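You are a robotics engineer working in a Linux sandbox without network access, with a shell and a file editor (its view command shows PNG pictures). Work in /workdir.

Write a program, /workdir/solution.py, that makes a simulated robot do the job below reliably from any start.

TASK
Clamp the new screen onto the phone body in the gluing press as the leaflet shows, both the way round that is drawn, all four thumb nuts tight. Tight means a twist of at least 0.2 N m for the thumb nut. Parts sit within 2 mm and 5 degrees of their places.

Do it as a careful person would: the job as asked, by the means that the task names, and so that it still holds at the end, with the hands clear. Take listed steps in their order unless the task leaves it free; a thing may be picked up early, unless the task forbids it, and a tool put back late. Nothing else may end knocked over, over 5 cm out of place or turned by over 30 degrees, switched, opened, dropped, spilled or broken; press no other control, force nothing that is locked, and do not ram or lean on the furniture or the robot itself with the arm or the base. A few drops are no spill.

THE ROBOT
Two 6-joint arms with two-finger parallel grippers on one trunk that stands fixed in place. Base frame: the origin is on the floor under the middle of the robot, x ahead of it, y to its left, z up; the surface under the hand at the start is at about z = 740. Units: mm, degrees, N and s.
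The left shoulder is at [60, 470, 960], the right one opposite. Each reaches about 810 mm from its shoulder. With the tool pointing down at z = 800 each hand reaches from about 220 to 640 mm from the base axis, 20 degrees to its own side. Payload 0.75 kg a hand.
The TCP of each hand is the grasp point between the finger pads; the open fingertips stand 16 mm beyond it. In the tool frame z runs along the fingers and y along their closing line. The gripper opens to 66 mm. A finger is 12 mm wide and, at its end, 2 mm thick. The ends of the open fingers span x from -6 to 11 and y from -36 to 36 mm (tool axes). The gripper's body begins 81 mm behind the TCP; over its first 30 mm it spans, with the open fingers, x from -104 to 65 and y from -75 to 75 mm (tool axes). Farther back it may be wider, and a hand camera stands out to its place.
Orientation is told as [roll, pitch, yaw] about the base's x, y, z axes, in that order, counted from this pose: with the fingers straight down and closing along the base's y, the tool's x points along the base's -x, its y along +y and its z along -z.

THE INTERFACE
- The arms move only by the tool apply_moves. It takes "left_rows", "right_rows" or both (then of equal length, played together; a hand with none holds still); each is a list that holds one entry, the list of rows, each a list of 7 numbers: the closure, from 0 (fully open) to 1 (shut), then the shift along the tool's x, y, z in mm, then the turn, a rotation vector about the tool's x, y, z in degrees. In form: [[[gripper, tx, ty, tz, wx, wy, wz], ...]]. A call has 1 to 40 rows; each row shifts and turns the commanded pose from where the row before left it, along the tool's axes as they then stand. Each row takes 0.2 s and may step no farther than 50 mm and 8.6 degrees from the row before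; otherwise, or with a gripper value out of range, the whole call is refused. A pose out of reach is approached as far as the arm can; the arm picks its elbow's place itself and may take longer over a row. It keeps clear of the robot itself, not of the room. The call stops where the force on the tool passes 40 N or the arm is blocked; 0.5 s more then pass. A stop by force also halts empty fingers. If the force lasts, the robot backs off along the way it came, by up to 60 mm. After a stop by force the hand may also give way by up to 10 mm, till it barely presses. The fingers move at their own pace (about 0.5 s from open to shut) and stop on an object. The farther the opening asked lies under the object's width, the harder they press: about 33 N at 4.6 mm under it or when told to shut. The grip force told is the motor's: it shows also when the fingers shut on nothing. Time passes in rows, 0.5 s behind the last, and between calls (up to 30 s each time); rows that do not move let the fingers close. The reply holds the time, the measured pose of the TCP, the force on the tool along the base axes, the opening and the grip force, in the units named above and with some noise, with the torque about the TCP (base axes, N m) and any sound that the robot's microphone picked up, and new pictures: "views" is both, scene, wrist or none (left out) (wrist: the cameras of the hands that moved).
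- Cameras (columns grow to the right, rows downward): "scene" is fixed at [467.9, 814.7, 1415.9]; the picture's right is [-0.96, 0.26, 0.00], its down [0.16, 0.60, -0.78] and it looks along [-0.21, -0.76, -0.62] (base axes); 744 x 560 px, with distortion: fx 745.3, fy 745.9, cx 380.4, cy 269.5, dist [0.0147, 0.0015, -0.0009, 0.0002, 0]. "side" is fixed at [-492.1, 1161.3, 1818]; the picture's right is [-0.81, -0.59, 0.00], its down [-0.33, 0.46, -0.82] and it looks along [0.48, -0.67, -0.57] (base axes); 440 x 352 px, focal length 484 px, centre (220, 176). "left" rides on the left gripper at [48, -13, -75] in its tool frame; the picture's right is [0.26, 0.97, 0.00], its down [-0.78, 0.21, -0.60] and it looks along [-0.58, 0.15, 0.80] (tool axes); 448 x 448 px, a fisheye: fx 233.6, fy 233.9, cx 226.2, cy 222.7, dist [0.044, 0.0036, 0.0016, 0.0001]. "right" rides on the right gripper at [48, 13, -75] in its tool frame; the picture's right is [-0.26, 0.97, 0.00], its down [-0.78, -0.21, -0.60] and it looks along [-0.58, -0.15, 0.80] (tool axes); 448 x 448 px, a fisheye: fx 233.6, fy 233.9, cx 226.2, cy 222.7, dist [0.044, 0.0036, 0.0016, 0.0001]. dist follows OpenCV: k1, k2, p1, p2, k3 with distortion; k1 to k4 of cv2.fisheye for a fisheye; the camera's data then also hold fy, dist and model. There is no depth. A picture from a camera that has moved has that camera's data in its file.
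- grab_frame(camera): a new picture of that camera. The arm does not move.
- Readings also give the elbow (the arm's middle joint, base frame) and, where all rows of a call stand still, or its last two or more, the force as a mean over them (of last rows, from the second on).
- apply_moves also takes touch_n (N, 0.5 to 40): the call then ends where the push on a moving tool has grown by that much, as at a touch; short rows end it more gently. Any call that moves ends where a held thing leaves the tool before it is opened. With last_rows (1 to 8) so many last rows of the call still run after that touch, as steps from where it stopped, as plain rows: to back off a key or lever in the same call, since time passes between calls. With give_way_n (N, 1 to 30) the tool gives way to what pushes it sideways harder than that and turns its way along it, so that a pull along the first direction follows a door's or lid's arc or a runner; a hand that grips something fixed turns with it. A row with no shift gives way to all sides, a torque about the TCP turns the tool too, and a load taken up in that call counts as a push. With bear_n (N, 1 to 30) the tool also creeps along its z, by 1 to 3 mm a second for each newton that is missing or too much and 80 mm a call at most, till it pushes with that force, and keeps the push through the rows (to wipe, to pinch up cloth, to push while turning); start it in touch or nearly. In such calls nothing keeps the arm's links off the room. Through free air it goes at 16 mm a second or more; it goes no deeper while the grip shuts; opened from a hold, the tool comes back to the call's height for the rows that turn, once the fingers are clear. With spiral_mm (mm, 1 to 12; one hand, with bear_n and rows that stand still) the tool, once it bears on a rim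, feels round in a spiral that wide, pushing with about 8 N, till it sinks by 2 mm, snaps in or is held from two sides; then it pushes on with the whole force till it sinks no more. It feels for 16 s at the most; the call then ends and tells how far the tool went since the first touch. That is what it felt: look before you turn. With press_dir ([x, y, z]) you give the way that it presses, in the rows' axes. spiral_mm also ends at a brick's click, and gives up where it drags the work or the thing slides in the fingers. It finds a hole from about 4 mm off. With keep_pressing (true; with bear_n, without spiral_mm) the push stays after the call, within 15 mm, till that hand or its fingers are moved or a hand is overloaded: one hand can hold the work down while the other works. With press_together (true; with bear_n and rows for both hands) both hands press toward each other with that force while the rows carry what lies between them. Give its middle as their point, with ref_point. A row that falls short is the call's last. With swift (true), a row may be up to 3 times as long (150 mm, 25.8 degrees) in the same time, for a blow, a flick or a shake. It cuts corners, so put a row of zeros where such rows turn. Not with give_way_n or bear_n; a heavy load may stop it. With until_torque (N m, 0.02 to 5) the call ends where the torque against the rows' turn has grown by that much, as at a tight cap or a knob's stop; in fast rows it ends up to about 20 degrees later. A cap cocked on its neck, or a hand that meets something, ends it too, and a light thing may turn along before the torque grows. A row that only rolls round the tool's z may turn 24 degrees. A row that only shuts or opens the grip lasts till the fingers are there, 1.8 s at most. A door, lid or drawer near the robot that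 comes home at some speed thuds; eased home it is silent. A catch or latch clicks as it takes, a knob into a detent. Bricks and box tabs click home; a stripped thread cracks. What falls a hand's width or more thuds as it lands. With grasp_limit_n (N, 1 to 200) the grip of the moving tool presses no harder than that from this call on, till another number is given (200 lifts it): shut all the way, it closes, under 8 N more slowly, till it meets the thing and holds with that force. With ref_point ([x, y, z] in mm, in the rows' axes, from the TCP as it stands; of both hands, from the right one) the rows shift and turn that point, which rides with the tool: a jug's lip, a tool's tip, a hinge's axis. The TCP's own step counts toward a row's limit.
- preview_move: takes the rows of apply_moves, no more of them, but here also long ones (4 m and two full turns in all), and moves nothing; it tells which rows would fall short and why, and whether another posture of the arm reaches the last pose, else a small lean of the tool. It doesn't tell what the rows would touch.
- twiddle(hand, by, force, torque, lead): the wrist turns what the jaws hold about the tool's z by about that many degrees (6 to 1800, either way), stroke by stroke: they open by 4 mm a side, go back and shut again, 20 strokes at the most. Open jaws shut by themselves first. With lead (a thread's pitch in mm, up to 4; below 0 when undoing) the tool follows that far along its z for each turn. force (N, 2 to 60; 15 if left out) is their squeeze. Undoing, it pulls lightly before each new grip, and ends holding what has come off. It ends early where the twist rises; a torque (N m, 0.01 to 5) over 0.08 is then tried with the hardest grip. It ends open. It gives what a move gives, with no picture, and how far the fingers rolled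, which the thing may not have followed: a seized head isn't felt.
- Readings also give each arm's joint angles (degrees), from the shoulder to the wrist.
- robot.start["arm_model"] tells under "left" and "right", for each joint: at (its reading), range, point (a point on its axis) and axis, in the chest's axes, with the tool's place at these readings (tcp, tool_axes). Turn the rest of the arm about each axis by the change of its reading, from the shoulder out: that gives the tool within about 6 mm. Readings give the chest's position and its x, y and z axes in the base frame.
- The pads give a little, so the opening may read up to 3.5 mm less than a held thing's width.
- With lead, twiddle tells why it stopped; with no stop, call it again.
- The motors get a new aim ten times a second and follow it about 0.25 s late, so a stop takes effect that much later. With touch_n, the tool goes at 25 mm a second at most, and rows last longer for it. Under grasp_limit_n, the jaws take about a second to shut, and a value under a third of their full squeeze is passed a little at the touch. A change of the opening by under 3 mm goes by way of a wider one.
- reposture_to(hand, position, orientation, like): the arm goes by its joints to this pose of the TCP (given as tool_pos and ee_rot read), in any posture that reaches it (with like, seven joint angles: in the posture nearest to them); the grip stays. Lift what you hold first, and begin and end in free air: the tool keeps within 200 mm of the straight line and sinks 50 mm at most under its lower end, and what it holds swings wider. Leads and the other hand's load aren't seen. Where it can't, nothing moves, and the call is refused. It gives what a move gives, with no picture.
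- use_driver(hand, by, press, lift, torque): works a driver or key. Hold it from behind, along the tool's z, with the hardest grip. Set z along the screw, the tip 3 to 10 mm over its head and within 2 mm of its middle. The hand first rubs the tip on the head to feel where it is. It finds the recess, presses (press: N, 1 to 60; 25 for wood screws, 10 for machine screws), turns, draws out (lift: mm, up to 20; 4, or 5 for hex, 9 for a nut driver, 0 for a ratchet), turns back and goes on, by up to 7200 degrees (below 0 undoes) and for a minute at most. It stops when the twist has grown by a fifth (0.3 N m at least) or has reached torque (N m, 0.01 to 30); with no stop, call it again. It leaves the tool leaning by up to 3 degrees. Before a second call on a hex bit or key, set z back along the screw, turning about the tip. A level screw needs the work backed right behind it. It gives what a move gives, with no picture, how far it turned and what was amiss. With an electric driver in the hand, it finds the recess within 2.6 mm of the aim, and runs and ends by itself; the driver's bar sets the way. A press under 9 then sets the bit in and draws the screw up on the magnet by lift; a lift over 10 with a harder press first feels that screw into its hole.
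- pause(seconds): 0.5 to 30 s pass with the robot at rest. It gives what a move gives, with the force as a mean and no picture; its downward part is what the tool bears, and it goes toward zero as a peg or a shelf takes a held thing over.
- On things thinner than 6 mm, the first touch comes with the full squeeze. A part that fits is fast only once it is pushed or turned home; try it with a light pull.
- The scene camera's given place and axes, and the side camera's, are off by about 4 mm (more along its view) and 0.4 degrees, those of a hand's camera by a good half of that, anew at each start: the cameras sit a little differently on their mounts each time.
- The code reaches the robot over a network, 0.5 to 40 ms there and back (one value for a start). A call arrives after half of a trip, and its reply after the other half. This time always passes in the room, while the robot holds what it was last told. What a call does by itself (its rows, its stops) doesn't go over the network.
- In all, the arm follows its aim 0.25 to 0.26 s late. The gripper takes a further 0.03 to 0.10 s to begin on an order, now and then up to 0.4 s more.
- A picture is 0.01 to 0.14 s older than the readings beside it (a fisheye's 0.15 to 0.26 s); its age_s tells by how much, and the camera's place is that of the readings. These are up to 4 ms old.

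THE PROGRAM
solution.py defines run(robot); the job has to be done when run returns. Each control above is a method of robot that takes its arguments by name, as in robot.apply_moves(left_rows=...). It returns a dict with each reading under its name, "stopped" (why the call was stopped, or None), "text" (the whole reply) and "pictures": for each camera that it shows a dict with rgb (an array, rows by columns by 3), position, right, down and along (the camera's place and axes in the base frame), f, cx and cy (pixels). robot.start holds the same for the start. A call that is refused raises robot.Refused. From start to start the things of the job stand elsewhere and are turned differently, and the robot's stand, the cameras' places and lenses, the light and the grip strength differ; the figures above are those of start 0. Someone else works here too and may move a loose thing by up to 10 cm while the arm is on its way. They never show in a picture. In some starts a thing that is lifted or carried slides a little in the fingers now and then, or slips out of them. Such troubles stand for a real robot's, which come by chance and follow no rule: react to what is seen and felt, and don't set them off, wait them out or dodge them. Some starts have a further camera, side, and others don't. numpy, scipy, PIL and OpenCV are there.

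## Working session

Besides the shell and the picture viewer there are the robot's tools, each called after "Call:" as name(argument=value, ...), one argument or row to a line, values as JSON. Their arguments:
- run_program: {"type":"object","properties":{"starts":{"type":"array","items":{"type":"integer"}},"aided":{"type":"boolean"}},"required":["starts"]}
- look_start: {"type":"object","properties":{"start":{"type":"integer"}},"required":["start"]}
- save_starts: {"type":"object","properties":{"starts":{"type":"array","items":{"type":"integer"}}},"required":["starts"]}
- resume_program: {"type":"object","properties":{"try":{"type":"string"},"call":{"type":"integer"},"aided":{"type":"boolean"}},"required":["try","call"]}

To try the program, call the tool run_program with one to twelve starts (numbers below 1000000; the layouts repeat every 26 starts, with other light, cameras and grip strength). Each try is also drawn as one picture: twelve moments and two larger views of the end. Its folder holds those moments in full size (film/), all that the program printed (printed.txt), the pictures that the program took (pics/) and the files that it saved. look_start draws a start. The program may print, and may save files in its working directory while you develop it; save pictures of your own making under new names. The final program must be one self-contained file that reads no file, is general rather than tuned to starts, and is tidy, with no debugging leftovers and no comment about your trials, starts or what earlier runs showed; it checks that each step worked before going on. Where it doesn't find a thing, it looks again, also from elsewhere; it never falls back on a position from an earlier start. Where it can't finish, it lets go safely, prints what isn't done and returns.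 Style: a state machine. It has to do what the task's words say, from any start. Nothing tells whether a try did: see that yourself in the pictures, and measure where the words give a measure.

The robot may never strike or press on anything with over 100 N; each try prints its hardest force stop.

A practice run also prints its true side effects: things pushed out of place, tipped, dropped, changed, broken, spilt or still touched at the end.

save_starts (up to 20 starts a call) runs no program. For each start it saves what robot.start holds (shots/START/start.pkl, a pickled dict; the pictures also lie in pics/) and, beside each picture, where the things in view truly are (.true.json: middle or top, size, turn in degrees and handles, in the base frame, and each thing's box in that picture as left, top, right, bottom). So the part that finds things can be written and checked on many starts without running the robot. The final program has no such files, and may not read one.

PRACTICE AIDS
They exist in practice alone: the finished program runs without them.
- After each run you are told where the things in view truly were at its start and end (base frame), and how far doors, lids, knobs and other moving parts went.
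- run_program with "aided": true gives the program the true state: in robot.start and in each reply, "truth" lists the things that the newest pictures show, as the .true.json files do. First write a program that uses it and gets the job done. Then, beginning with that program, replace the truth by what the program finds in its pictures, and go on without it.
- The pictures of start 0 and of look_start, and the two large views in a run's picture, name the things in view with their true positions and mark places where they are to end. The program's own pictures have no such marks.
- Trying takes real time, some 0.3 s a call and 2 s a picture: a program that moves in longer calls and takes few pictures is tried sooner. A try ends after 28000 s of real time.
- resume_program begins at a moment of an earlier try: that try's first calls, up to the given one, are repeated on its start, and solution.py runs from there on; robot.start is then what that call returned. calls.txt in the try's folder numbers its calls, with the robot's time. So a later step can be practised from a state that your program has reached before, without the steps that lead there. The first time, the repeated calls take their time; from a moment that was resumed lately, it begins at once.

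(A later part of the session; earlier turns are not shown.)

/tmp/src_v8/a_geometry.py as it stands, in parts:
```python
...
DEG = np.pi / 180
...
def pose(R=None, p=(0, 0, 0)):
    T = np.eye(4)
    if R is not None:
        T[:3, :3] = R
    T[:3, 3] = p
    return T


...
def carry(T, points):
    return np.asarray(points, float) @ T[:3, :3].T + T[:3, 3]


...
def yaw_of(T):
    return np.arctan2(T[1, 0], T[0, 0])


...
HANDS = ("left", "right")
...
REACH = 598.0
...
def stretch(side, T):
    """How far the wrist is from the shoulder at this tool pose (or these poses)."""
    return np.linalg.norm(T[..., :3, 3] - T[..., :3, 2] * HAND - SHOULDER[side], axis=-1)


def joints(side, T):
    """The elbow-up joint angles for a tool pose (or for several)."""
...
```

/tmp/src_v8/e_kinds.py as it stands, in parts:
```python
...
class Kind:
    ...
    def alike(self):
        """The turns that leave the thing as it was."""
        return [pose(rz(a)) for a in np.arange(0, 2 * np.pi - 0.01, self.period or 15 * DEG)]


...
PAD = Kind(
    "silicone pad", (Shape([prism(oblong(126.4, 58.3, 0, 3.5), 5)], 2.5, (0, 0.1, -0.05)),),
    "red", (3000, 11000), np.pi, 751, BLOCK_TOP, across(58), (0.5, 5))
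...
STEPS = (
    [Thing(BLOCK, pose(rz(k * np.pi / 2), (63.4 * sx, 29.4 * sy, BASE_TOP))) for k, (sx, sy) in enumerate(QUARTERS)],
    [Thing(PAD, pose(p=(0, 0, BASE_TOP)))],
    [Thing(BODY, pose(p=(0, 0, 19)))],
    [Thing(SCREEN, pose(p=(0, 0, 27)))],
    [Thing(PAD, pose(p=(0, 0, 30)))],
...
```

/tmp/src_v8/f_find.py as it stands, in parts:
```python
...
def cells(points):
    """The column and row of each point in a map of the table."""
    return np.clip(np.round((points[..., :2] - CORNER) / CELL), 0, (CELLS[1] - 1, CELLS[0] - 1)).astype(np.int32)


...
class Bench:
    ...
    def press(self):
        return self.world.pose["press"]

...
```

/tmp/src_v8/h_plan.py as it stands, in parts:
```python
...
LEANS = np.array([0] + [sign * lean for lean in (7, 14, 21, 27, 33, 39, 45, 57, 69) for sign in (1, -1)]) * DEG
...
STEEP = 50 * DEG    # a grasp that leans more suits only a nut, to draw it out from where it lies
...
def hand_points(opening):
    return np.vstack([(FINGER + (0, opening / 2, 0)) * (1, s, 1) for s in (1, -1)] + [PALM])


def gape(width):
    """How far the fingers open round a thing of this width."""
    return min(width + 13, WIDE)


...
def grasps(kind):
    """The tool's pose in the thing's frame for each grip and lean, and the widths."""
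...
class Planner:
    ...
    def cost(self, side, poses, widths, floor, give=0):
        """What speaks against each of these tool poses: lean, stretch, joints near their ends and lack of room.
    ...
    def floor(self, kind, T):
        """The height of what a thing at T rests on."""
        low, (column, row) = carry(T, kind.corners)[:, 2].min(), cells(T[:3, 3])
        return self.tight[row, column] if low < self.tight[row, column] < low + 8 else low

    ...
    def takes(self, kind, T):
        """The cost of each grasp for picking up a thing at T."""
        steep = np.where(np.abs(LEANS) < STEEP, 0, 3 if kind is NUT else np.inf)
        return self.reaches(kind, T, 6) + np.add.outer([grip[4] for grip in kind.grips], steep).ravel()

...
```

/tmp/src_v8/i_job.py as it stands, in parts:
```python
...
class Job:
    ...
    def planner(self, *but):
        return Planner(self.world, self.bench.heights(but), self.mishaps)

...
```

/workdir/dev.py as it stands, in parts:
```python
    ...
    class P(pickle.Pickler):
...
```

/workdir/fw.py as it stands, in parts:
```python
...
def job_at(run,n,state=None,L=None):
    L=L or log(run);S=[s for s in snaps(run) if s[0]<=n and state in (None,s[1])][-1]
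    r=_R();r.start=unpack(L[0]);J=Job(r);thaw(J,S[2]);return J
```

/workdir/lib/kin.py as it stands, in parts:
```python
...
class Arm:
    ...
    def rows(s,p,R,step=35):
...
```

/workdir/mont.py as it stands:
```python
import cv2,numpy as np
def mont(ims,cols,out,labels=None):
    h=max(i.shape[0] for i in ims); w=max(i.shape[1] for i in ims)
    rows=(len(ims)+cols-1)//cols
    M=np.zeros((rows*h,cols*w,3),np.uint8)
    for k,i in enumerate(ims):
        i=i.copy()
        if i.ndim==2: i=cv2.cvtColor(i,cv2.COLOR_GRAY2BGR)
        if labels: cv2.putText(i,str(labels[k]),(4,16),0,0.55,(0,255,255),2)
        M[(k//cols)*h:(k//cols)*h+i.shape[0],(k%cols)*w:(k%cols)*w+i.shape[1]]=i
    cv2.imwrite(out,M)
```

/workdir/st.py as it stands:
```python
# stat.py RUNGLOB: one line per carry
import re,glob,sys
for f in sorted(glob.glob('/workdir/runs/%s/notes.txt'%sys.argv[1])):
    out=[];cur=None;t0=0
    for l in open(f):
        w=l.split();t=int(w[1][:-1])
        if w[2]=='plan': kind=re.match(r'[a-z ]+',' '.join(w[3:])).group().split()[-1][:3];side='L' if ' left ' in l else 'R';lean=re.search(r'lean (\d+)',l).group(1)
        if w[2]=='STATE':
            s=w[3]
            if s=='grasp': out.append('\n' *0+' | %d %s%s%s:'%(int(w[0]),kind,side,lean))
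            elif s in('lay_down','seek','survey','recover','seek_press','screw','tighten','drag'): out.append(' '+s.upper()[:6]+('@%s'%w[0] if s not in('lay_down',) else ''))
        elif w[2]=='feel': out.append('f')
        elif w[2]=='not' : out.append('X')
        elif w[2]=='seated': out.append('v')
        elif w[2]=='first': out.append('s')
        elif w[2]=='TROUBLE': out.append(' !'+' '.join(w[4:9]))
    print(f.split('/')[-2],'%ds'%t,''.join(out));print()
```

Call:
run_program(
  starts=[60,61,62,63,64,65,66,67,68,69,70,71],
)

```text
start 60: the program ran to its end; ended at 1560 s after 1053 calls; force stops 0; side effects: none; picture: runs/025_start60/film.png
truly, at the start (base frame, mm): press base middle [438.0, 117.0, 767.0], turned 92.0 degrees; corner block middle [367.0, -162.0, 753.0], turned -70.0 degrees; nylon washer middle [285.0, -101.0, 755.0], turned -93.0 degrees; corner block middle [619.0, -144.0, 748.0], turned 142.0 degrees; nylon washer middle [351.0, -104.0, 755.0], turned -93.0 degrees; corner block middle [391.0, -64.0, 753.0], turned -167.0 degrees; nylon washer middle [416.0, -107.0, 755.0], turned -93.0 degrees; corner block middle [496.0, -35.0, 753.0], turned -33.0 degrees; nylon washer middle [482.0, -110.0, 755.0], turned -93.0 degrees; silicone pad middle [296.0, 376.0, 755.0], turned -1.0 degrees; silicone pad middle [450.0, 373.0, 755.0], turned -1.0 degrees; phone body middle [449.0, 283.0, 757.0], turned 179.0 degrees; new screen middle [295.0, 286.0, 754.0], turned 179.0 degrees; pressure plate middle [303.0, 120.0, 756.0], turned -90.0 degrees; thumb nut middle [264.0, -204.0, 747.0], turned 13.0 degrees; thumb nut middle [437.0, -69.0, 752.0], turned -180.0 degrees
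truly, at the end (base frame, mm): press base middle [427.0, 116.0, 767.0], turned 91.0 degrees; corner block middle [456.0, 55.0, 762.0], turned -89.0 degrees; nylon washer middle [462.0, 25.0, 785.0], turned -72.0 degrees; corner block middle [400.0, 54.0, 762.0], turned -179.0 degrees; nylon washer middle [391.0, 208.0, 785.0], turned 127.0 degrees; corner block middle [454.0, 179.0, 762.0], turned 1.0 degrees; nylon washer middle [459.0, 208.0, 785.0], turned 165.0 degrees; corner block middle [398.0, 178.0, 762.0], turned 91.0 degrees; nylon washer middle [395.0, 24.0, 785.0], turned -68.0 degrees; silicone pad middle [427.0, 117.0, 772.0], turned -89.0 degrees; silicone pad middle [426.0, 117.0, 756.0], turned -89.0 degrees; phone body middle [426.0, 117.0, 763.0], turned 91.0 degrees; new screen middle [426.0, 116.0, 768.0], turned 91.0 degrees; pressure plate middle [427.0, 117.0, 791.0], turned -89.0 degrees; thumb nut middle [462.0, 25.0, 794.0], turned -54.0 degrees; thumb nut middle [460.0, 209.0, 794.0], turned 20.0 degrees
cpu 66 s

start 61: the program ran to its end; ended at 1358 s after 911 calls; force stops 0; side effects: none; picture: runs/025_start61/film.png
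truly, at the start (base frame, mm): press base middle [523.0, 175.0, 767.0], turned -94.0 degrees; corner block middle [309.0, -7.0, 753.0], turned 128.0 degrees; nylon washer middle [331.0, -62.0, 755.0], turned -90.0 degrees; corner block middle [382.0, -19.0, 753.0], turned 46.0 degrees; nylon washer middle [397.0, -62.0, 755.0], turned -90.0 degrees; corner block middle [464.0, -1.0, 753.0], turned 90.0 degrees; nylon washer middle [463.0, -62.0, 755.0], turned -90.0 degrees; corner block middle [541.0, 10.0, 753.0], turned -95.0 degrees; nylon washer middle [529.0, -62.0, 755.0], turned -90.0 degrees; silicone pad middle [356.0, 425.0, 755.0], turned 0.0 degrees; silicone pad middle [510.0, 426.0, 755.0], turned 0.0 degrees; phone body middle [511.0, 336.0, 757.0], turned -180.0 degrees; new screen middle [357.0, 335.0, 754.0], turned -180.0 degrees; pressure plate middle [348.0, 158.0, 756.0], turned -104.0 degrees; thumb nut middle [330.0, -147.0, 747.0], turned 67.0 degrees; thumb nut middle [504.0, -155.0, 747.0], turned -90.0 degrees
truly, at the end (base frame, mm): press base middle [517.0, 176.0, 767.0], turned -93.0 degrees; corner block middle [542.0, 113.0, 762.0], turned -93.0 degrees; nylon washer middle [555.0, 266.0, 785.0], turned -34.0 degrees; corner block middle [548.0, 237.0, 762.0], turned -3.0 degrees; nylon washer middle [478.0, 87.0, 785.0], turned -66.0 degrees; corner block middle [491.0, 240.0, 762.0], turned 87.0 degrees; nylon washer middle [546.0, 83.0, 785.0], turned -54.0 degrees; corner block middle [485.0, 116.0, 762.0], turned 177.0 degrees; nylon washer middle [488.0, 270.0, 785.0], turned 7.0 degrees; silicone pad middle [518.0, 176.0, 772.0], turned -93.0 degrees; silicone pad middle [516.0, 176.0, 756.0], turned -93.0 degrees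; phone body middle [516.0, 176.0, 763.0], turned -93.0 degrees; new screen middle [516.0, 177.0, 768.0], turned -93.0 degrees; pressure plate middle [517.0, 175.0, 791.0], turned -93.0 degrees; thumb nut middle [546.0, 83.0, 794.0], turned 162.0 degrees; thumb nut middle [555.0, 266.0, 794.0], turned 165.0 degrees
cpu 59 s

start 62: the program ran to its end; ended at 1430 s after 887 calls; force stops 0; side effects: none; picture: runs/025_start62/film.png
truly, at the start (base frame, mm): press base middle [505.0, 15.0, 767.0], turned -90.0 degrees; corner block middle [406.0, -299.0, 748.0], turned 174.0 degrees; nylon washer middle [331.0, -212.0, 755.0], turned -90.0 degrees; corner block middle [298.0, -302.0, 748.0], turned -115.0 degrees; nylon washer middle [397.0, -212.0, 755.0], turned -90.0 degrees; corner block middle [661.0, -240.0, 748.0], turned 141.0 degrees; nylon washer middle [463.0, -212.0, 755.0], turned -90.0 degrees; corner block middle [502.0, -122.0, 753.0], turned 99.0 degrees; nylon washer middle [529.0, -212.0, 755.0], turned -90.0 degrees; silicone pad middle [354.0, 283.0, 755.0], turned -4.0 degrees; silicone pad middle [507.0, 273.0, 755.0], turned -4.0 degrees; phone body middle [501.0, 183.0, 757.0], turned 176.0 degrees; new screen middle [348.0, 194.0, 754.0], turned 176.0 degrees; pressure plate middle [336.0, 10.0, 756.0], turned -95.0 degrees; thumb nut middle [356.0, -289.0, 747.0], turned -93.0 degrees; thumb nut middle [721.0, -242.0, 747.0], turned -172.0 degrees
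truly, at the end (base frame, mm): press base middle [491.0, 14.0, 767.0], turned -95.0 degrees; corner block middle [513.0, -51.0, 762.0], turned -96.0 degrees; nylon washer middle [466.0, 109.0, 785.0], turned -67.0 degrees; corner block middle [457.0, -45.0, 762.0], turned 174.0 degrees; nylon washer middle [448.0, -74.0, 785.0], turned -72.0 degrees; corner block middle [525.0, 73.0, 762.0], turned -4.0 degrees; nylon washer middle [534.0, 103.0, 785.0], turned -14.0 degrees; corner block middle [469.0, 79.0, 762.0], turned 84.0 degrees; nylon washer middle [515.0, -81.0, 785.0], turned -67.0 degrees; silicone pad middle [491.0, 13.0, 756.0], turned 85.0 degrees; silicone pad middle [491.0, 14.0, 772.0], turned -96.0 degrees; phone body middle [491.0, 14.0, 763.0], turned -95.0 degrees; new screen middle [490.0, 14.0, 768.0], turned -96.0 degrees; pressure plate middle [491.0, 14.0, 791.0], turned -96.0 degrees; thumb nut middle [448.0, -74.0, 794.0], turned 89.0 degrees; thumb nut middle [516.0, -81.0, 794.0], turned 103.0 degrees
514 740s TROUBLE the left arm was stopped: stopped in row 2 (left hand): the held thing left the tool; the commanded pose is now the measured one
760 1155s TROUBLE the right arm was stopped: stopped in row 24 (right hand): the held thing left the tool; the commanded pose is now the measured one
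850 1320s TROUBLE the right arm was stopped: stopped in row 22 (right hand): the held thing left the tool; the commanded pose is now the measured one
Not done: 4 x thumb nut
cpu 95 s

start 63: the program ran to its end; ended at 1451 s after 974 calls; force stops 0; side effects: none; picture: runs/025_start63/film.png
truly, at the start (base frame, mm): press base middle [470.0, 58.0, 767.0], turned -87.0 degrees; corner block middle [400.0, -122.0, 753.0], turned 101.0 degrees; nylon washer middle [281.0, -162.0, 755.0], turned -90.0 degrees; corner block middle [346.0, -101.0, 753.0], turned 0.0 degrees; nylon washer middle [347.0, -162.0, 755.0], turned -90.0 degrees; corner block middle [502.0, -257.0, 748.0], turned -68.0 degrees; nylon washer middle [413.0, -162.0, 755.0], turned -90.0 degrees; corner block middle [472.0, -113.0, 753.0], turned -170.0 degrees; nylon washer middle [479.0, -162.0, 755.0], turned -90.0 degrees; silicone pad middle [302.0, 336.0, 755.0], turned 0.0 degrees; silicone pad middle [456.0, 336.0, 755.0], turned 0.0 degrees; phone body middle [457.0, 246.0, 757.0], turned -180.0 degrees; new screen middle [303.0, 246.0, 754.0], turned -180.0 degrees; pressure plate middle [299.0, 56.0, 756.0], turned -90.0 degrees; thumb nut middle [294.0, -232.0, 750.0], turned -57.0 degrees; thumb nut middle [397.0, -255.0, 747.0], turned 82.0 degrees
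truly, at the end (base frame, mm): press base middle [460.0, 58.0, 767.0], turned -87.0 degrees; corner block middle [428.0, 118.0, 762.0], turned 93.0 degrees; nylon washer middle [488.0, 152.0, 785.0], turned -13.0 degrees; corner block middle [484.0, 121.0, 762.0], turned 3.0 degrees; nylon washer middle [420.0, 147.0, 785.0], turned -65.0 degrees; corner block middle [435.0, -6.0, 762.0], turned -177.0 degrees; nylon washer middle [431.0, -36.0, 785.0], turned -68.0 degrees; corner block middle [492.0, -3.0, 762.0], turned -87.0 degrees; silicone pad middle [460.0, 58.0, 772.0], turned -86.0 degrees; silicone pad middle [459.0, 58.0, 756.0], turned -87.0 degrees; phone body middle [459.0, 58.0, 763.0], turned -87.0 degrees; new screen middle [459.0, 58.0, 768.0], turned -87.0 degrees; pressure plate middle [459.0, 59.0, 791.0], turned -87.0 degrees; thumb nut middle [499.0, -32.0, 794.0], turned 99.0 degrees; thumb nut middle [489.0, 151.0, 794.0], turned -72.0 degrees; thumb nut middle [431.0, -36.0, 794.0], turned -93.0 degrees
546 856s TROUBLE the thumb nut is not in the fingers
547 857s TROUBLE the right arm was stopped: stopped in row 1 (right hand): the held thing left the tool; the commanded pose is now the measured one
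cpu 65 s

start 64: the program ran to its end; ended at 1638 s after 1096 calls; force stops 1, the hardest at 45 N; side effects: none; picture: runs/025_start64/film.png
truly, at the start (base frame, mm): press base middle [484.0, -28.0, 767.0], turned -88.0 degrees; corner block middle [300.0, -207.0, 753.0], turned 22.0 degrees; nylon washer middle [323.0, -283.0, 755.0], turned -80.0 degrees; corner block middle [427.0, -180.0, 753.0], turned -84.0 degrees; nylon washer middle [388.0, -272.0, 755.0], turned -80.0 degrees; corner block middle [601.0, -352.0, 748.0], turned 142.0 degrees; nylon washer middle [453.0, -261.0, 755.0], turned -80.0 degrees; corner block middle [317.0, -330.0, 753.0], turned 147.0 degrees; nylon washer middle [518.0, -250.0, 755.0], turned -80.0 degrees; silicone pad middle [358.0, 225.0, 755.0], turned 0.0 degrees; silicone pad middle [512.0, 225.0, 755.0], turned 0.0 degrees; phone body middle [512.0, 135.0, 757.0], turned -180.0 degrees; new screen middle [358.0, 135.0, 754.0], turned -180.0 degrees; pressure plate middle [343.0, -19.0, 756.0], turned -93.0 degrees; thumb nut middle [573.0, -189.0, 747.0], turned -173.0 degrees; thumb nut middle [473.0, -328.0, 750.0], turned 26.0 degrees
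truly, at the end (base frame, mm): press base middle [471.0, -28.0, 767.0], turned -88.0 degrees; corner block middle [497.0, 35.0, 762.0], turned 2.0 degrees; nylon washer middle [441.0, -121.0, 785.0], turned -74.0 degrees; corner block middle [502.0, -89.0, 762.0], turned -88.0 degrees; nylon washer middle [509.0, -118.0, 785.0], turned -65.0 degrees; corner block middle [445.0, -92.0, 762.0], turned -178.0 degrees; nylon washer middle [434.0, 62.0, 785.0], turned -8.0 degrees; corner block middle [440.0, 33.0, 762.0], turned 91.0 degrees; nylon washer middle [502.0, 65.0, 785.0], turned 76.0 degrees; silicone pad middle [471.0, -28.0, 756.0], turned 92.0 degrees; silicone pad middle [472.0, -28.0, 772.0], turned -88.0 degrees; phone body middle [470.0, -29.0, 763.0], turned -88.0 degrees; new screen middle [470.0, -28.0, 768.0], turned -88.0 degrees; pressure plate middle [472.0, -27.0, 791.0], turned -88.0 degrees; thumb nut middle [509.0, -118.0, 794.0], turned -50.0 degrees; thumb nut middle [433.0, 63.0, 794.0], turned -143.0 degrees
560 788s TROUBLE the right arm was stopped: stopped in row 1 (right hand): the force on the tool passed its limit at 45 N (the readings are from after the stop); the commanded pose is now the measured one
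809 1223s TROUBLE the thumb nut is not in the fingers
810 1224s TROUBLE the right arm was stopped: stopped in row 1 (right hand): the held thing left the tool; the commanded pose is now the measured one
cpu 67 s

start 65: the program ran to its end; ended at 1401 s after 946 calls; force stops 0; side effects: none; picture: runs/025_start65/film.png
truly, at the start (base frame, mm): press base middle [463.0, 121.0, 767.0], turned -94.0 degrees; corner block middle [270.0, -193.0, 748.0], turned -136.0 degrees; nylon washer middle [281.0, -112.0, 755.0], turned -90.0 degrees; corner block middle [310.0, -68.0, 753.0], turned 107.0 degrees; nylon washer middle [347.0, -112.0, 755.0], turned -90.0 degrees; corner block middle [396.0, -32.0, 753.0], turned -33.0 degrees; nylon washer middle [413.0, -112.0, 755.0], turned -90.0 degrees; corner block middle [463.0, -58.0, 753.0], turned 64.0 degrees; nylon washer middle [479.0, -112.0, 755.0], turned -90.0 degrees; silicone pad middle [308.0, 375.0, 755.0], turned 0.0 degrees; silicone pad middle [462.0, 375.0, 755.0], turned 0.0 degrees; phone body middle [462.0, 285.0, 757.0], turned -180.0 degrees; new screen middle [308.0, 285.0, 754.0], turned -180.0 degrees; pressure plate middle [300.0, 102.0, 756.0], turned -87.0 degrees; thumb nut middle [431.0, -165.0, 752.0], turned -39.0 degrees; thumb nut middle [349.0, -204.0, 747.0], turned -87.0 degrees
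truly, at the end (base frame, mm): press base middle [455.0, 120.0, 767.0], turned -95.0 degrees; corner block middle [421.0, 61.0, 762.0], turned 175.0 degrees; nylon washer middle [430.0, 214.0, 785.0], turned -17.0 degrees; corner block middle [432.0, 185.0, 762.0], turned 85.0 degrees; corner block middle [477.0, 56.0, 762.0], turned -95.0 degrees; nylon washer middle [412.0, 31.0, 785.0], turned -103.0 degrees; corner block middle [488.0, 180.0, 762.0], turned -5.0 degrees; nylon washer middle [480.0, 25.0, 785.0], turned 15.0 degrees; silicone pad middle [455.0, 121.0, 772.0], turned -95.0 degrees; silicone pad middle [454.0, 121.0, 756.0], turned -95.0 degrees; phone body middle [454.0, 121.0, 763.0], turned -95.0 degrees; new screen middle [454.0, 121.0, 768.0], turned -95.0 degrees; pressure plate middle [455.0, 121.0, 791.0], turned -96.0 degrees; thumb nut middle [429.0, 215.0, 794.0], turned 151.0 degrees; thumb nut middle [497.0, 208.0, 794.0], turned 115.0 degrees; thumb nut middle [480.0, 25.0, 794.0], turned -97.0 degrees
243 362s TROUBLE the fingers missed the washer
424 598s TROUBLE the right arm was stopped: stopped in row 2 (right hand): the held thing left the tool; the commanded pose is now the measured one
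cpu 58 s

start 66: the program ran to its end; ended at 376 s after 155 calls; force stops 0; side effects: none; picture: runs/025_start66/film.png
truly, at the start (base frame, mm): press base middle [566.0, 7.0, 767.0], turned -88.0 degrees; corner block middle [403.0, -134.0, 753.0], turned -55.0 degrees; nylon washer middle [381.0, -212.0, 755.0], turned -90.0 degrees; corner block middle [685.0, -308.0, 748.0], turned 19.0 degrees; nylon washer middle [447.0, -212.0, 755.0], turned -90.0 degrees; corner block middle [507.0, -259.0, 753.0], turned -141.0 degrees; nylon washer middle [513.0, -212.0, 755.0], turned -90.0 degrees; corner block middle [580.0, -148.0, 753.0], turned 180.0 degrees; nylon washer middle [579.0, -212.0, 755.0], turned -90.0 degrees; silicone pad middle [396.0, 277.0, 755.0], turned 1.0 degrees; silicone pad middle [550.0, 279.0, 755.0], turned 1.0 degrees; phone body middle [550.0, 189.0, 757.0], turned -179.0 degrees; new screen middle [396.0, 187.0, 754.0], turned -179.0 degrees; pressure plate middle [424.0, 32.0, 756.0], turned -91.0 degrees; thumb nut middle [454.0, -138.0, 752.0], turned 163.0 degrees; thumb nut middle [415.0, -290.0, 747.0], turned 139.0 degrees
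truly, at the end (base frame, mm): press base middle [566.0, 7.0, 767.0], turned -88.0 degrees; corner block middle [591.0, 71.0, 762.0], turned 2.0 degrees; nylon washer middle [381.0, -212.0, 755.0], turned -90.0 degrees; corner block middle [535.0, 69.0, 762.0], turned 92.0 degrees; nylon washer middle [447.0, -212.0, 755.0], turned -90.0 degrees; corner block middle [596.0, -54.0, 762.0], turned -88.0 degrees; nylon washer middle [513.0, -212.0, 755.0], turned -90.0 degrees; corner block middle [541.0, -56.0, 762.0], turned -178.0 degrees; nylon washer middle [579.0, -212.0, 755.0], turned -90.0 degrees; silicone pad middle [396.0, 277.0, 755.0], turned 1.0 degrees; silicone pad middle [550.0, 279.0, 755.0], turned 1.0 degrees; phone body middle [550.0, 189.0, 757.0], turned -179.0 degrees; new screen middle [396.0, 187.0, 754.0], turned -179.0 degrees; pressure plate middle [423.0, 32.0, 756.0], turned -91.0 degrees; thumb nut middle [454.0, -138.0, 752.0], turned 163.0 degrees; thumb nut middle [415.0, -290.0, 747.0], turned 139.0 degrees
Not done: 1 x silicone pad
Not done: 1 x phone body
Not done: 1 x screen
Not done: 1 x silicone pad
Not done: 1 x pressure plate
Not done: 4 x washer
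Not done: 4 x thumb nut
cpu 131 s

start 67: the program ran to its end; ended at 1650 s after 1065 calls; force stops 3, the hardest at 40 N; side effects: none; picture: runs/025_start67/film.png
truly, at the start (base frame, mm): press base middle [500.0, -23.0, 767.0], turned -88.0 degrees; corner block middle [372.0, -195.0, 753.0], turned -18.0 degrees; nylon washer middle [331.0, -262.0, 755.0], turned -90.0 degrees; corner block middle [384.0, -301.0, 753.0], turned -97.0 degrees; nylon washer middle [397.0, -262.0, 755.0], turned -90.0 degrees; corner block middle [449.0, -213.0, 753.0], turned 56.0 degrees; nylon washer middle [463.0, -262.0, 755.0], turned -90.0 degrees; corner block middle [542.0, -177.0, 753.0], turned -102.0 degrees; nylon washer middle [529.0, -262.0, 755.0], turned -90.0 degrees; silicone pad middle [366.0, 234.0, 755.0], turned -1.0 degrees; silicone pad middle [520.0, 233.0, 755.0], turned -1.0 degrees; phone body middle [519.0, 143.0, 757.0], turned 179.0 degrees; new screen middle [365.0, 144.0, 754.0], turned 179.0 degrees; pressure plate middle [342.0, -38.0, 756.0], turned -92.0 degrees; thumb nut middle [646.0, -326.0, 747.0], turned -1.0 degrees; thumb nut middle [305.0, -203.0, 752.0], turned 169.0 degrees
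truly, at the end (base frame, mm): press base middle [479.0, -10.0, 767.0], turned -77.0 degrees; corner block middle [438.0, 44.0, 762.0], turned 103.0 degrees; nylon washer middle [466.0, -108.0, 785.0], turned -55.0 degrees; corner block middle [493.0, 57.0, 762.0], turned 13.0 degrees; nylon washer middle [492.0, 88.0, 785.0], turned -116.0 degrees; corner block middle [466.0, -77.0, 762.0], turned -167.0 degrees; nylon washer middle [533.0, -92.0, 785.0], turned -70.0 degrees; corner block middle [521.0, -65.0, 762.0], turned -77.0 degrees; nylon washer middle [425.0, 71.0, 785.0], turned 4.0 degrees; silicone pad middle [479.0, -10.0, 756.0], turned 103.0 degrees; silicone pad middle [480.0, -10.0, 772.0], turned -76.0 degrees; phone body middle [480.0, -11.0, 763.0], turned -77.0 degrees; new screen middle [479.0, -10.0, 768.0], turned -77.0 degrees; pressure plate middle [478.0, -10.0, 791.0], turned 103.0 degrees; thumb nut middle [533.0, -92.0, 794.0], turned 144.0 degrees; thumb nut middle [426.0, 72.0, 794.0], turned 126.0 degrees
124 208s TROUBLE the silicone pad is not where it was
278 422s TROUBLE the right arm was stopped: stopped in row 14 (right hand): the held thing left the tool; the commanded pose is now the measured one
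659 1022s TROUBLE the left arm was stopped: stopped in row 5 (left hand): the force on the tool passed its limit at 40 N (the readings are from after the stop); the commanded pose is now the measured one
664 1029s TROUBLE the left arm was stopped: stopped in row 4 (left hand): the force on the tool passed its limit at 40 N (the readings are from after the stop); the commanded pose is now the measured one
669 1035s TROUBLE the left arm was stopped: stopped in row 3 (left hand): the force on the tool passed its limit at 40 N (the readings are from after the stop); the commanded pose is now the measured one
cpu 88 s

start 68: the program ran to its end; ended at 1475 s after 952 calls; force stops 0; side effects: none; picture: runs/025_start68/film.png
truly, at the start (base frame, mm): press base middle [457.0, 18.0, 767.0], turned -93.0 degrees; corner block middle [296.0, -162.0, 753.0], turned 116.0 degrees; nylon washer middle [281.0, -212.0, 755.0], turned -90.0 degrees; corner block middle [359.0, -146.0, 753.0], turned -4.0 degrees; nylon washer middle [347.0, -212.0, 755.0], turned -90.0 degrees; corner block middle [410.0, -131.0, 753.0], turned 39.0 degrees; nylon washer middle [413.0, -212.0, 755.0], turned -90.0 degrees; corner block middle [483.0, -259.0, 753.0], turned -86.0 degrees; nylon washer middle [479.0, -212.0, 755.0], turned -90.0 degrees; silicone pad middle [309.0, 272.0, 755.0], turned -1.0 degrees; silicone pad middle [463.0, 271.0, 755.0], turned -1.0 degrees; phone body middle [462.0, 181.0, 757.0], turned 179.0 degrees; new screen middle [308.0, 182.0, 754.0], turned 179.0 degrees; pressure plate middle [300.0, 4.0, 756.0], turned -85.0 degrees; thumb nut middle [376.0, -298.0, 747.0], turned -6.0 degrees; thumb nut middle [565.0, -248.0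, 747.0], turned 5.0 degrees
truly, at the end (base frame, mm): press base middle [446.0, 18.0, 767.0], turned -93.0 degrees; corner block middle [415.0, -43.0, 762.0], turned 176.0 degrees; nylon washer middle [417.0, 111.0, 785.0], turned -25.0 degrees; corner block middle [421.0, 81.0, 762.0], turned 88.0 degrees; nylon washer middle [408.0, -72.0, 785.0], turned -73.0 degrees; corner block middle [477.0, 79.0, 762.0], turned -3.0 degrees; corner block middle [472.0, -46.0, 762.0], turned -92.0 degrees; silicone pad middle [446.0, 17.0, 772.0], turned 87.0 degrees; silicone pad middle [446.0, 18.0, 756.0], turned -93.0 degrees; phone body middle [447.0, 17.0, 763.0], turned -93.0 degrees; new screen middle [447.0, 19.0, 768.0], turned -93.0 degrees; pressure plate middle [446.0, 19.0, 791.0], turned -93.0 degrees; thumb nut middle [476.0, -76.0, 794.0], turned 148.0 degrees; thumb nut middle [484.0, 108.0, 794.0], turned 154.0 degrees; thumb nut middle [408.0, -72.0, 794.0], turned 155.0 degrees; thumb nut middle [416.0, 111.0, 794.0], turned -33.0 degrees
381 535s TROUBLE the fingers missed the washer
444 623s TROUBLE the fingers missed the washer
cpu 70 s

start 69: the program ran to its end; ended at 1754 s after 1254 calls; force stops 0; side effects: none; picture: runs/025_start69/film.png
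truly, at the start (base frame, mm): press base middle [507.0, 75.0, 767.0], turned -87.0 degrees; corner block middle [384.0, -256.0, 748.0], turned 169.0 degrees; nylon washer middle [321.0, -159.0, 755.0], turned -88.0 degrees; corner block middle [335.0, -88.0, 753.0], turned 68.0 degrees; nylon washer middle [386.0, -157.0, 755.0], turned -88.0 degrees; corner block middle [422.0, -83.0, 753.0], turned 152.0 degrees; nylon washer middle [452.0, -155.0, 755.0], turned -88.0 degrees; corner block middle [480.0, -94.0, 753.0], turned -155.0 degrees; nylon washer middle [518.0, -153.0, 755.0], turned -88.0 degrees; silicone pad middle [347.0, 326.0, 755.0], turned 1.0 degrees; silicone pad middle [501.0, 328.0, 755.0], turned 1.0 degrees; phone body middle [502.0, 238.0, 757.0], turned -179.0 degrees; new screen middle [348.0, 236.0, 754.0], turned -179.0 degrees; pressure plate middle [354.0, 70.0, 756.0], turned -104.0 degrees; thumb nut middle [406.0, -196.0, 752.0], turned 113.0 degrees; thumb nut middle [489.0, -256.0, 747.0], turned 64.0 degrees
truly, at the end (base frame, mm): press base middle [506.0, 76.0, 767.0], turned -86.0 degrees; corner block middle [538.0, 16.0, 762.0], turned -86.0 degrees; nylon washer middle [477.0, -17.0, 785.0], turned -101.0 degrees; corner block middle [530.0, 140.0, 762.0], turned 4.0 degrees; nylon washer middle [533.0, 170.0, 785.0], turned -9.0 degrees; corner block middle [473.0, 137.0, 762.0], turned 94.0 degrees; nylon washer middle [466.0, 166.0, 785.0], turned -28.0 degrees; corner block middle [482.0, 12.0, 762.0], turned -177.0 degrees; nylon washer middle [545.0, -13.0, 785.0], turned -79.0 degrees; silicone pad middle [505.0, 77.0, 772.0], turned 94.0 degrees; silicone pad middle [505.0, 76.0, 756.0], turned -86.0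 degrees; phone body middle [505.0, 76.0, 763.0], turned -86.0 degrees; new screen middle [505.0, 76.0, 768.0], turned -86.0 degrees; pressure plate middle [505.0, 75.0, 791.0], turned -86.0 degrees; thumb nut middle [466.0, 166.0, 794.0], turned -27.0 degrees; thumb nut middle [478.0, -18.0, 794.0], turned 151.0 degrees
1037 1538s TROUBLE the right arm was stopped: stopped in row 1 (right hand): the held thing left the tool; the commanded pose is now the measured one
cpu 65 s

start 70: the program ran to its end; ended at 518 s after 236 calls; force stops 0; side effects: none; picture: runs/025_start70/film.png
truly, at the start (base frame, mm): press base middle [488.0, 20.0, 767.0], turned -88.0 degrees; corner block middle [312.0, -169.0, 753.0], turned 58.0 degrees; nylon washer middle [331.0, -212.0, 755.0], turned -90.0 degrees; corner block middle [396.0, -152.0, 753.0], turned 0.0 degrees; nylon washer middle [397.0, -212.0, 755.0], turned -90.0 degrees; corner block middle [453.0, -132.0, 753.0], turned -136.0 degrees; nylon washer middle [463.0, -212.0, 755.0], turned -90.0 degrees; corner block middle [530.0, -149.0, 753.0], turned 180.0 degrees; nylon washer middle [529.0, -212.0, 755.0], turned -90.0 degrees; silicone pad middle [342.0, 275.0, 755.0], turned 3.0 degrees; silicone pad middle [496.0, 283.0, 755.0], turned 3.0 degrees; phone body middle [501.0, 193.0, 757.0], turned -177.0 degrees; new screen middle [347.0, 185.0, 754.0], turned -177.0 degrees; pressure plate middle [344.0, 22.0, 756.0], turned -99.0 degrees; thumb nut middle [379.0, -257.0, 752.0], turned 90.0 degrees; thumb nut middle [469.0, -265.0, 752.0], turned 70.0 degrees
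truly, at the end (base frame, mm): press base middle [487.0, 20.0, 767.0], turned -88.0 degrees; corner block middle [516.0, -42.0, 762.0], turned -88.0 degrees; nylon washer middle [331.0, -212.0, 755.0], turned -90.0 degrees; corner block middle [513.0, 82.0, 762.0], turned 2.0 degrees; nylon washer middle [397.0, -212.0, 755.0], turned -90.0 degrees; corner block middle [456.0, 81.0, 762.0], turned 92.0 degrees; nylon washer middle [463.0, -212.0, 755.0], turned -90.0 degrees; corner block middle [462.0, -40.0, 769.0], turned -162.0 degrees; nylon washer middle [529.0, -212.0, 755.0], turned -90.0 degrees; silicone pad middle [342.0, 275.0, 755.0], turned 3.0 degrees; silicone pad middle [496.0, 283.0, 755.0], turned 3.0 degrees; phone body middle [501.0, 193.0, 757.0], turned -177.0 degrees; new screen middle [347.0, 185.0, 754.0], turned -177.0 degrees; pressure plate middle [344.0, 22.0, 756.0], turned -99.0 degrees; thumb nut middle [379.0, -257.0, 752.0], turned 90.0 degrees; thumb nut middle [469.0, -265.0, 752.0], turned 70.0 degrees
229 497s TROUBLE the corner block is not where it was
Not done: 1 x corner block
Not done: 1 x silicone pad
Not done: 1 x phone body
Not done: 1 x screen
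Not done: 1 x silicone pad
Not done: 1 x pressure plate
Not done: 4 x washer
Not done: 4 x thumb nut
cpu 165 s

start 71: the program ran to its end; ended at 1548 s after 1015 calls; force stops 0; side effects: none; picture: runs/025_start71/film.png
truly, at the start (base frame, mm): press base middle [458.0, 71.0, 767.0], turned -86.0 degrees; corner block middle [262.0, -108.0, 753.0], turned -40.0 degrees; nylon washer middle [281.0, -162.0, 755.0], turned -90.0 degrees; corner block middle [274.0, -256.0, 748.0], turned 85.0 degrees; nylon washer middle [347.0, -162.0, 755.0], turned -90.0 degrees; corner block middle [539.0, -211.0, 748.0], turned 178.0 degrees; nylon washer middle [413.0, -162.0, 755.0], turned -90.0 degrees; corner block middle [376.0, -211.0, 753.0], turned -7.0 degrees; nylon washer middle [479.0, -162.0, 755.0], turned -90.0 degrees; silicone pad middle [308.0, 332.0, 755.0], turned 1.0 degrees; silicone pad middle [462.0, 334.0, 755.0], turned 1.0 degrees; phone body middle [463.0, 244.0, 757.0], turned -179.0 degrees; new screen middle [309.0, 242.0, 754.0], turned -179.0 degrees; pressure plate middle [311.0, 67.0, 756.0], turned -95.0 degrees; thumb nut middle [400.0, -111.0, 752.0], turned 145.0 degrees; thumb nut middle [272.0, -209.0, 752.0], turned -97.0 degrees
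truly, at the end (base frame, mm): press base middle [450.0, 71.0, 767.0], turned -86.0 degrees; corner block middle [418.0, 131.0, 762.0], turned 94.0 degrees; nylon washer middle [478.0, 164.0, 785.0], turned -6.0 degrees; corner block middle [482.0, 11.0, 762.0], turned -87.0 degrees; nylon washer middle [410.0, 160.0, 785.0], turned -66.0 degrees; corner block middle [426.0, 7.0, 762.0], turned -176.0 degrees; nylon washer middle [422.0, -23.0, 785.0], turned -65.0 degrees; corner block middle [474.0, 135.0, 762.0], turned 4.0 degrees; nylon washer middle [491.0, -19.0, 785.0], turned -65.0 degrees; silicone pad middle [450.0, 72.0, 772.0], turned -86.0 degrees; silicone pad middle [450.0, 71.0, 756.0], turned 94.0 degrees; phone body middle [450.0, 71.0, 763.0], turned -86.0 degrees; new screen middle [450.0, 71.0, 768.0], turned -86.0 degrees; pressure plate middle [450.0, 70.0, 791.0], turned -86.0 degrees; thumb nut middle [411.0, 160.0, 794.0], turned 109.0 degrees; thumb nut middle [478.0, 165.0, 794.0], turned 116.0 degrees
40 95s TROUBLE the corner block is not where it was
134 242s TROUBLE the silicone pad is not where it was
521 788s TROUBLE the fingers missed the thumb nut
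cpu 67 s
```

```bash
cd /workdir && cat seg.py && python st.py '025*' | cut -c1-200
```

```text
# seg.py run a b: compact notes
import sys,glob,re
for arg in sys.argv[1:]:
    run,a,b=arg.split(':')
    if '_' not in run: run=sorted(glob.glob('runs/*_start'+run))[-1][5:]
    print('==',arg)
    for l in open(f'runs/{run}/notes.txt'):
        n=int(l.split()[0])
        if int(a)<=n<=int(b):
            l=re.sub(r'^(\d+) \d+s +',r'\1 ',l.rstrip());l=re.sub(r'(\d\.\d)\d',r'\1',l) if not re.search('hold|follow|check|tighten|turned',l) else l
            print(re.sub(r' +',' ',l).replace('[ ','[').replace(' ]',']')[:150])
025_start60 1555s  SURVEY@2 | 12 bloR21:v | 35 bloL14:v | 59 bloR0: LAY_DO | 79 bloL7:v | 105 bloR7: LAY_DO | 123 bloL0:v | 148 padL0:v | 180 bodL0:v | 202 scrL7:v | 223 padL7:v | 243 plaL0:v | 265 wa

025_start61 1353s  SURVEY@2 | 13 bloL0:v | 38 bloL14:v | 61 bloL14:v | 87 bloL33:fv | 114 padL0:v | 138 bodL0:v | 158 scrL0:XXXXv | 205 padL7:XXv | 241 plaL0:v | 261 wasL7:v | 285 wasL14:v | 308 wasL2

025_start62 1427s  SURVEY@2 | 12 bloR21:v | 33 bloR7: LAY_DO | 51 bloL0:v | 79 bloR7:v | 102 bloR21: LAY_DO | 120 bloL14:v | 143 padL21:v | 162 bodL21:v | 188 scrL21:v | 206 padL21:XXXXXXv | 274 plaL2

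025_start63 1443s  SURVEY@2 | 12 bloR27:ffffffffXv | 61 bloR7:v | 83 bloL14:v | 104 bloR0: LAY_DO | 122 bloL0:v | 148 padL0:Xv | 173 bodL0:Xv | 198 scrL0:v | 216 padL0:v | 236 plaL0:v | 261 wasL27:v |

025_start64 1630s  SURVEY@2 | 12 bloR0:fv | 38 bloR7:v | 63 bloR14:v | 85 bloR0: LAY_DO | 111 bloL14:ffffXv | 147 padL27:ffffXffffv | 196 bodL0: LAY_DO | 211 bodL27:v | 231 scrL27:v | 250 padL21:XXv S

025_start65 1396s  SURVEY@2 | 13 bloL7:v | 33 bloL7:v | 59 bloR21:fv | 86 bloL27:v | 107 padL0:fv | 130 bodL0:v | 150 scrL7:v | 171 padL7:v | 189 plaL0:v | 212 wasL14: LAY_DO | 229 wasL0: !fingers mis

025_start66 373s  SURVEY@2 | 12 bloR21:v | 34 bloL33:v | 58 bloR21: LAY_DO | 77 bloL21:v | 99 bloR33:v SURVEY@123 SURVEY@133 SURVEY@143 SURVEY@154

025_start67 1643s  SURVEY@2 | 12 bloR0:v | 35 bloR7:v | 58 bloR21:v | 83 bloR0: LAY_DO | 100 bloL14:v | 123 padL27: !silicone pad is not where RECOVE@124 | 127 padL27:ffXv | 167 bodL0: LAY_DO SEEK@191

025_start68 1466s  SURVEY@2 | 12 bloR0:v | 39 bloR7:fv | 65 bloR27: LAY_DO | 86 bloL7:v | 108 bloR0: LAY_DO | 130 bloL7:v | 156 padL7:v | 176 bodL7:v | 198 scrL7:XXXXv | 248 padL7:Xv | 277 plaL14:v | 

025_start69 1751s  SURVEY@2 | 13 bloL14:v | 35 bloR21:v | 60 bloL27:fv | 86 bloR33:ffXXffffXffffX LAY_DO | 143 bloR33: LAY_DO | 162 bloR33:fv | 186 padL7:v | 206 bodL7:v | 224 scrL7:v | 241 padL7:v | 

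025_start70 515s  SURVEY@2 | 12 bloR0:ffv SEEK@58 | 61 bloR21:fffv SEEK@94 | 98 bloR0: LAY_DO | 117 bloL7:fv | 142 bloR0: LAY_DO | 168 bloL7:fv SURVEY@197 SURVEY@207 SURVEY@217 | 228 bloL7: !corner bl

025_start71 1540s  SURVEY@2 | 12 bloR14:ffv | 39 bloL7: !corner block is not where RECOVE@40 | 43 bloL7:v | 66 bloR0: LAY_DO | 83 bloL0:v | 109 bloR27:v | 133 padL0: !silicone pad is not where RECOVE@
```

```bash
cd /workdir && grep -v "aim \|lower:\|follow press\|hold \|overhang\|feel " runs/025_start66/notes.txt | cut -c1-150 | sed 's/ [0-9]*s / /' | tail -32
```

```text
121    check corner block 0.94 133 [-0.03  0.22  0.67  0.6  -0.6  -0.01]
121 STATE choose
121 plan silicone pad [411.39 274.31 749.34] left cost 1000.0 lean 0 width 58 place [0. 0.]
121 STATE inspect
123    inspected [396.36 278.02 752.46] -179.44
123 plan silicone pad [396.36 278.02 752.46] left cost 1000.0 lean 0 width 58 place [0. 0.]
123 STATE survey
131 loose [('e pad', [398.0, 278.0, 751.0], 1.6), ('e pad', [553.0, 285.0, 751.0], 1.6), (' body', [553.0, 189.0, 753.0], 1.4), ('creen', [399.0,
131 STATE choose
131 plan silicone pad [398.07 278.27 751.22] left cost 1000.0 lean 0 width 58 place [0. 0.]
131 STATE inspect
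133    inspected [397.52 277.09 752.53] 0.56
133 plan silicone pad [397.52 277.09 752.53] left cost 1000.0 lean 0 width 58 place [0. 0.]
133 STATE survey
141 loose [('e pad', [398.0, 278.0, 753.0], 1.8), ('e pad', [552.0, 279.0, 753.0], 1.7), (' body', [553.0, 189.0, 753.0], 1.5), ('creen', [398.0,
141 STATE choose
141 plan silicone pad [397.61 277.73 752.95] left cost 1000.0 lean 0 width 58 place [0. 0.]
141 STATE inspect
143    inspected [397.95 277.56 752.91] 0.62
143 plan silicone pad [397.95 277.56 752.91] left cost 1000.0 lean 0 width 58 place [0. 0.]
143 STATE survey
151 loose [('e pad', [398.0, 279.0, 755.0], 1.7), ('e pad', [552.0, 279.0, 755.0], 1.7), (' body', [554.0, 190.0, 752.0], 1.3), ('creen', [399.0,
151 STATE choose
151 plan silicone pad [397.87 278.83 754.51] left cost 27.3 lean 45 width 58 place [0. 0.]
151 STATE approach
153    found off by [-0.97 -1.47 -2.06] lean 0
153 plan silicone pad [396.9  277.36 752.45] left cost 1000.0 lean 0 width 58 place [0. 0.]
153 STATE inspect
154    inspected [397.85 277.4  753.3 ] 0.60
154 plan silicone pad [397.85 277.4  753.3 ] left cost 1000.0 lean 0 width 58 place [0. 0.]
154 STATE survey
154 STATE finish
```

```bash
cd /workdir && ls -d runs/*_start14 runs/*_start40 2>/dev/null; python st.py '01[89]_start14' | cut -c1-700; python st.py '020_start14' | cut -c1-700; cat > t108.py <<'EOF'
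exec(open('fw.py').read())
J=job_at('025_start66',131,'choose')
B=J.bench;P=J.planner();place=B.press@STEPS[1][0].pose
print(B.press[:3,3],yaw_of(B.press)/DEG,[ (l.pose[:2,3].round(),round(yaw_of(l.pose)/DEG,1),round(l.slope/DEG)) for l in B.leaflets],REACH)
kind=PAD;poses0,widths=grasps(kind)
for side in HANDS:
  for A in kind.alike():
    poses=place@A@poses0
    q=joints(side,poses)-J.world.error[side][:6];far=stretch(side,poses);fl=P.floor(kind,place);rows=[]
    c0=P.cost(side,poses,widths,fl)
    for k in range(len(poses)):
        pts=hand_points(gape(widths[k]));h=np.where(P.tight>fl+1,P.tight,0)
        p=carry(poses[k],pts);c_=cells(p);c=p[:,2]-h[c_[:,1],c_[:,0]]
        if far[k]<REACH+10 and abs(LEANS[k%len(LEANS)])<STEEP and abs(q[k,5])<170*DEG: rows.append((c.min(),round(c0[k],1),kind.grips[k//len(LEANS)][0:3],round(LEANS[k%len(LEANS)]/DEG),round(far[k]),(q[k]/DEG).round(),pts[c.argmin()].round(),p[c.argmin()].round()))
    print(side)
    for r in sorted(rows,key=lambda r:-r[0])[:6]: print('  %.1f'%r[0],*r[1:])
for t in B.loose:
    if t.kind is PAD:
        c=J.planner(t).takes(PAD,t.pose)[0].reshape(-1,len(LEANS));print(t.pose[:3,3],yaw_of(t.pose)/DEG);print(np.where(np.isfinite(c),c,-1).round().astype(int)[:,:15])
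print((LEANS/DEG)[:15])
EOF
python t108.py
```

```text
runs/007_start14
runs/019_start14
runs/020_start14
runs/022_start14
runs/023_start14
019_start14 870s  SURVEY@2 | 12 bloR21:fv | 35 bloL27:fv | 60 bloR27:Xfv | 90 bloR14: LAY_DO | 111 bloL14:v | 140 padL39: LAY_DO | 158 padL39:v | 182 bodL0: LAY_DO !left arm was stopped: stopped RECOVE@189 SEEK@193 | 195 bodL39:v | 214 scrL33:XXXv | 251 padL33:Xv | 273 plaL45:v | 301 wasR7:v | 326 wasR21:v | 350 wasR0: LAY_DO | 369 wasL21:fffv SEEK@418 | 423 wasR0: LAY_DO | 442 wasL14:v SURVEY@471 SURVEY@479 SURVEY@488 SURVEY@497

020_start14 1994s  SURVEY@2 | 12 bloR21:v | 35 bloR21: LAY_DO | 57 bloL14:v | 75 bloL33:v | 100 bloR33: LAY_DO | 118 bloR33:fv | 150 padL39:fv | 177 bodL0: LAY_DO | 195 bodL39:v | 217 scrL39:v | 237 padL39:XXXXv | 288 plaL45:v | 314 wasR7:Xv | 338 wasR21:XffffXffffv | 398 wasR0: LAY_DO | 416 wasL21:ffffXXv | 465 wasR0: LAY_DO | 483 wasL14:v | 506 nutR14:sv SCREW@525 | 651 nutR27:sv SCREW@675 | 880 nutR0: LAY_DO | 903 nutL21:sXsv SCREW@934 | 1100 nutR0: LAY_DO | 1119 nutL14:sv SCREW@1138 TIGHTE@1181 TIGHTE@1215 TIGHTE@1240 TIGHTE@1264 TIGHTE@1296 TIGHTE@1319 TIGHTE@1342 TIGHTE@1358

[568.42   7.93 740.04] -87.85856529716713 [(array([648.,  -7.]), np.float64(0.0), 63), (array([ 660., -571.]), np.float64(0.1), 60)] 598.0
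left
  13.4 inf (-14, 0, 0) -33 604 [-34.  76.  21. -29.  65.  66.] [ 15.  38. -24.] [605.  56. 784.]
  9.2 inf (0, 0, 180) 39 600 [ -33.   74.   28.  -37.   59. -107.] [-18. -37. -29.] [604.  54. 780.]
  7.1 inf (-14, 0, 0) -39 594 [-32.  70.  35. -38.  57.  76.] [ 14.  38. -19.] [605.  56. 778.]
  6.6 inf (14, 0, 180) 45 599 [ -33.   75.   29.  -44.   56. -102.] [-125.  -30. -125.] [592. 186. 768.]
  4.8 inf (0, 0, 180) 45 591 [-32.  71.  37. -46.  54. -98.] [-18. -37. -29.] [604.  57. 776.]
  4.3 inf (14, 0, 180) 39 608 [ -34.   82.   12.  -34.   65. -114.] [-52. -28. -81.] [593.  99. 799.]
left
  13.4 inf (14, 0, 180) -33 604 [-34.  76.  21. -29.  65.  66.] [ 15.  38. -24.] [605.  56. 784.]
  9.2 inf (0, 0, 0) 39 600 [ -33.   74.   28.  -37.   59. -107.] [-18. -37. -29.] [604.  54. 780.]
  7.1 inf (14, 0, 180) -39 594 [-32.  70.  35. -38.  57.  76.] [ 14.  38. -19.] [605.  56. 778.]
  6.6 inf (-14, 0, 0) 45 599 [ -33.   75.   29.  -44.   56. -102.] [-125.  -30. -125.] [592. 186. 768.]
  4.8 inf (0, 0, 0) 45 591 [-32.  71.  37. -46.  54. -98.] [-18. -37. -29.] [604.  57. 776.]
  4.3 inf (-14, 0, 0) 39 608 [ -34.   82.   12.  -34.   65. -114.] [-52. -28. -81.] [593.  99. 799.]
right
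  1.2 inf (14, 0, 180) -45 604 [ 31.  78.  22.  44.  63. -76.] [ 13. -38. -14.] [608. -35. 772.]
  -2.1 inf (14, 0, 0) 45 602 [ 31.  77.  24.  45.  62. 102.] [-24.  38. -59.] [610. -78. 793.]
  -3.6 inf (26, 0, 180) -39 605 [ 31.  79.  17.  37.  67. -70.] [ 12. -44.  -4.] [615. -38. 767.]
  -6.7 inf (26, 0, 0) 39 604 [ 31.  77.  22.  38.  65. 107.] [ -8. -35.  -0.] [536. -39. 764.]
  -10.6 inf (26, 0, 180) -45 598 [ 30.  74.  30.  46.  60. -81.] [ 27. -38. -45.] [609. -79. 784.]
  -12.5 inf (26, 0, 0) 45 596 [30. 74. 32. 47. 60. 98.] [-23.  38. -43.] [610. -78. 782.]
right
  1.2 inf (-14, 0, 0) -45 604 [ 31.  78.  22.  44.  63. -76.] [ 13. -38. -14.] [608. -35. 772.]
  -2.1 inf (-14, 0, 180) 45 602 [ 31.  77.  24.  45.  62. 102.] [-24.  38. -59.] [610. -78. 793.]
  -3.6 inf (-26, 0, 0) -39 605 [ 31.  79.  17.  37.  67. -70.] [ 12. -44.  -4.] [615. -38. 767.]
  -6.7 inf (-26, 0, 180) 39 604 [ 31.  77.  22.  38.  65. 107.] [ -8. -35.  -0.] [536. -39. 764.]
  -10.6 inf (-26, 0, 0) -45 598 [ 30.  74.  30.  46.  60. -81.] [ 27. -38. -45.] [609. -79. 784.]
  -12.5 inf (-26, 0, 180) 45 596 [30. 74. 32. 47. 60. 98.] [-23.  38. -43.] [610. -78. 782.]
[398.07 278.27 751.22] 0.5290559720917773
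[[ 0  0  0  0  2  1  5  2  7  3  7  4 -1 -1 -1]
 [ 1  1  1  3  1  6  2  7 -1 -1 -1 -1 -1 -1 -1]
 [ 2  2  2  2  4  3  8  4 10  5 -1  6 -1 -1 -1]
 [ 3  3  3  5  3  8  4  9 -1 -1 -1 -1 -1 -1 -1]
 [ 2  2  2  2  3  3  7  4  9  5  9  6 -1 -1 -1]
 [ 3  3  3  4  3  8  4  9 -1  8 -1 -1 -1 -1 -1]
 [ 4  4  4  4  7  5 10  6 11  6 -1  8 -1 -1 -1]
 [ 4  4  4  7  5 11  5 50 -1 -1 -1 -1 -1 -1 -1]
 [ 4  4  4  4  4  5  9  6 10  6 10  8 -1 -1 -1]
 [ 4  4  4  5  5  9 -1 10 -1 10 -1 -1 -1 -1 -1]]
[553.16 284.54 750.59] 0.7022147957807658
[[ 0  0  0  1  1 -1  1 -1  3 -1  7 -1  8 -1 -1]
 [ 1  1  1  1 -1  2 -1  4 -1  7 -1  9 -1 -1 -1]
 [ 2  2  2  3  3  5  3 -1  6 -1  9 -1 10 -1 -1]
 [ 3  3  3  3 -1  4 -1  7 -1  9 -1 10 -1 -1 -1]
 [ 2  2  2  5  2 -1  3 -1  5 -1  8 -1 10 -1 -1]
 [ 3  3  3  3 -1  4 -1  5 -1  9 -1 11 -1 -1 -1]
 [ 4  4  4  4  4  5  5 -1  8 -1 11 -1 11 -1 -1]
 [ 4  4  5  5  5  5 -1  9 10 11 -1 12 -1 -1 -1]
 [ 4  4  4 -1  4 -1  5 -1  6 -1 10 -1 12 -1 -1]
 [ 4  4  5  5 -1  5 -1  7 -1 10 -1 13 -1 -1 -1]]
[  0.   7.  -7.  14. -14.  21. -21.  27. -27.  33. -33.  39. -39.  45. -45.]
```

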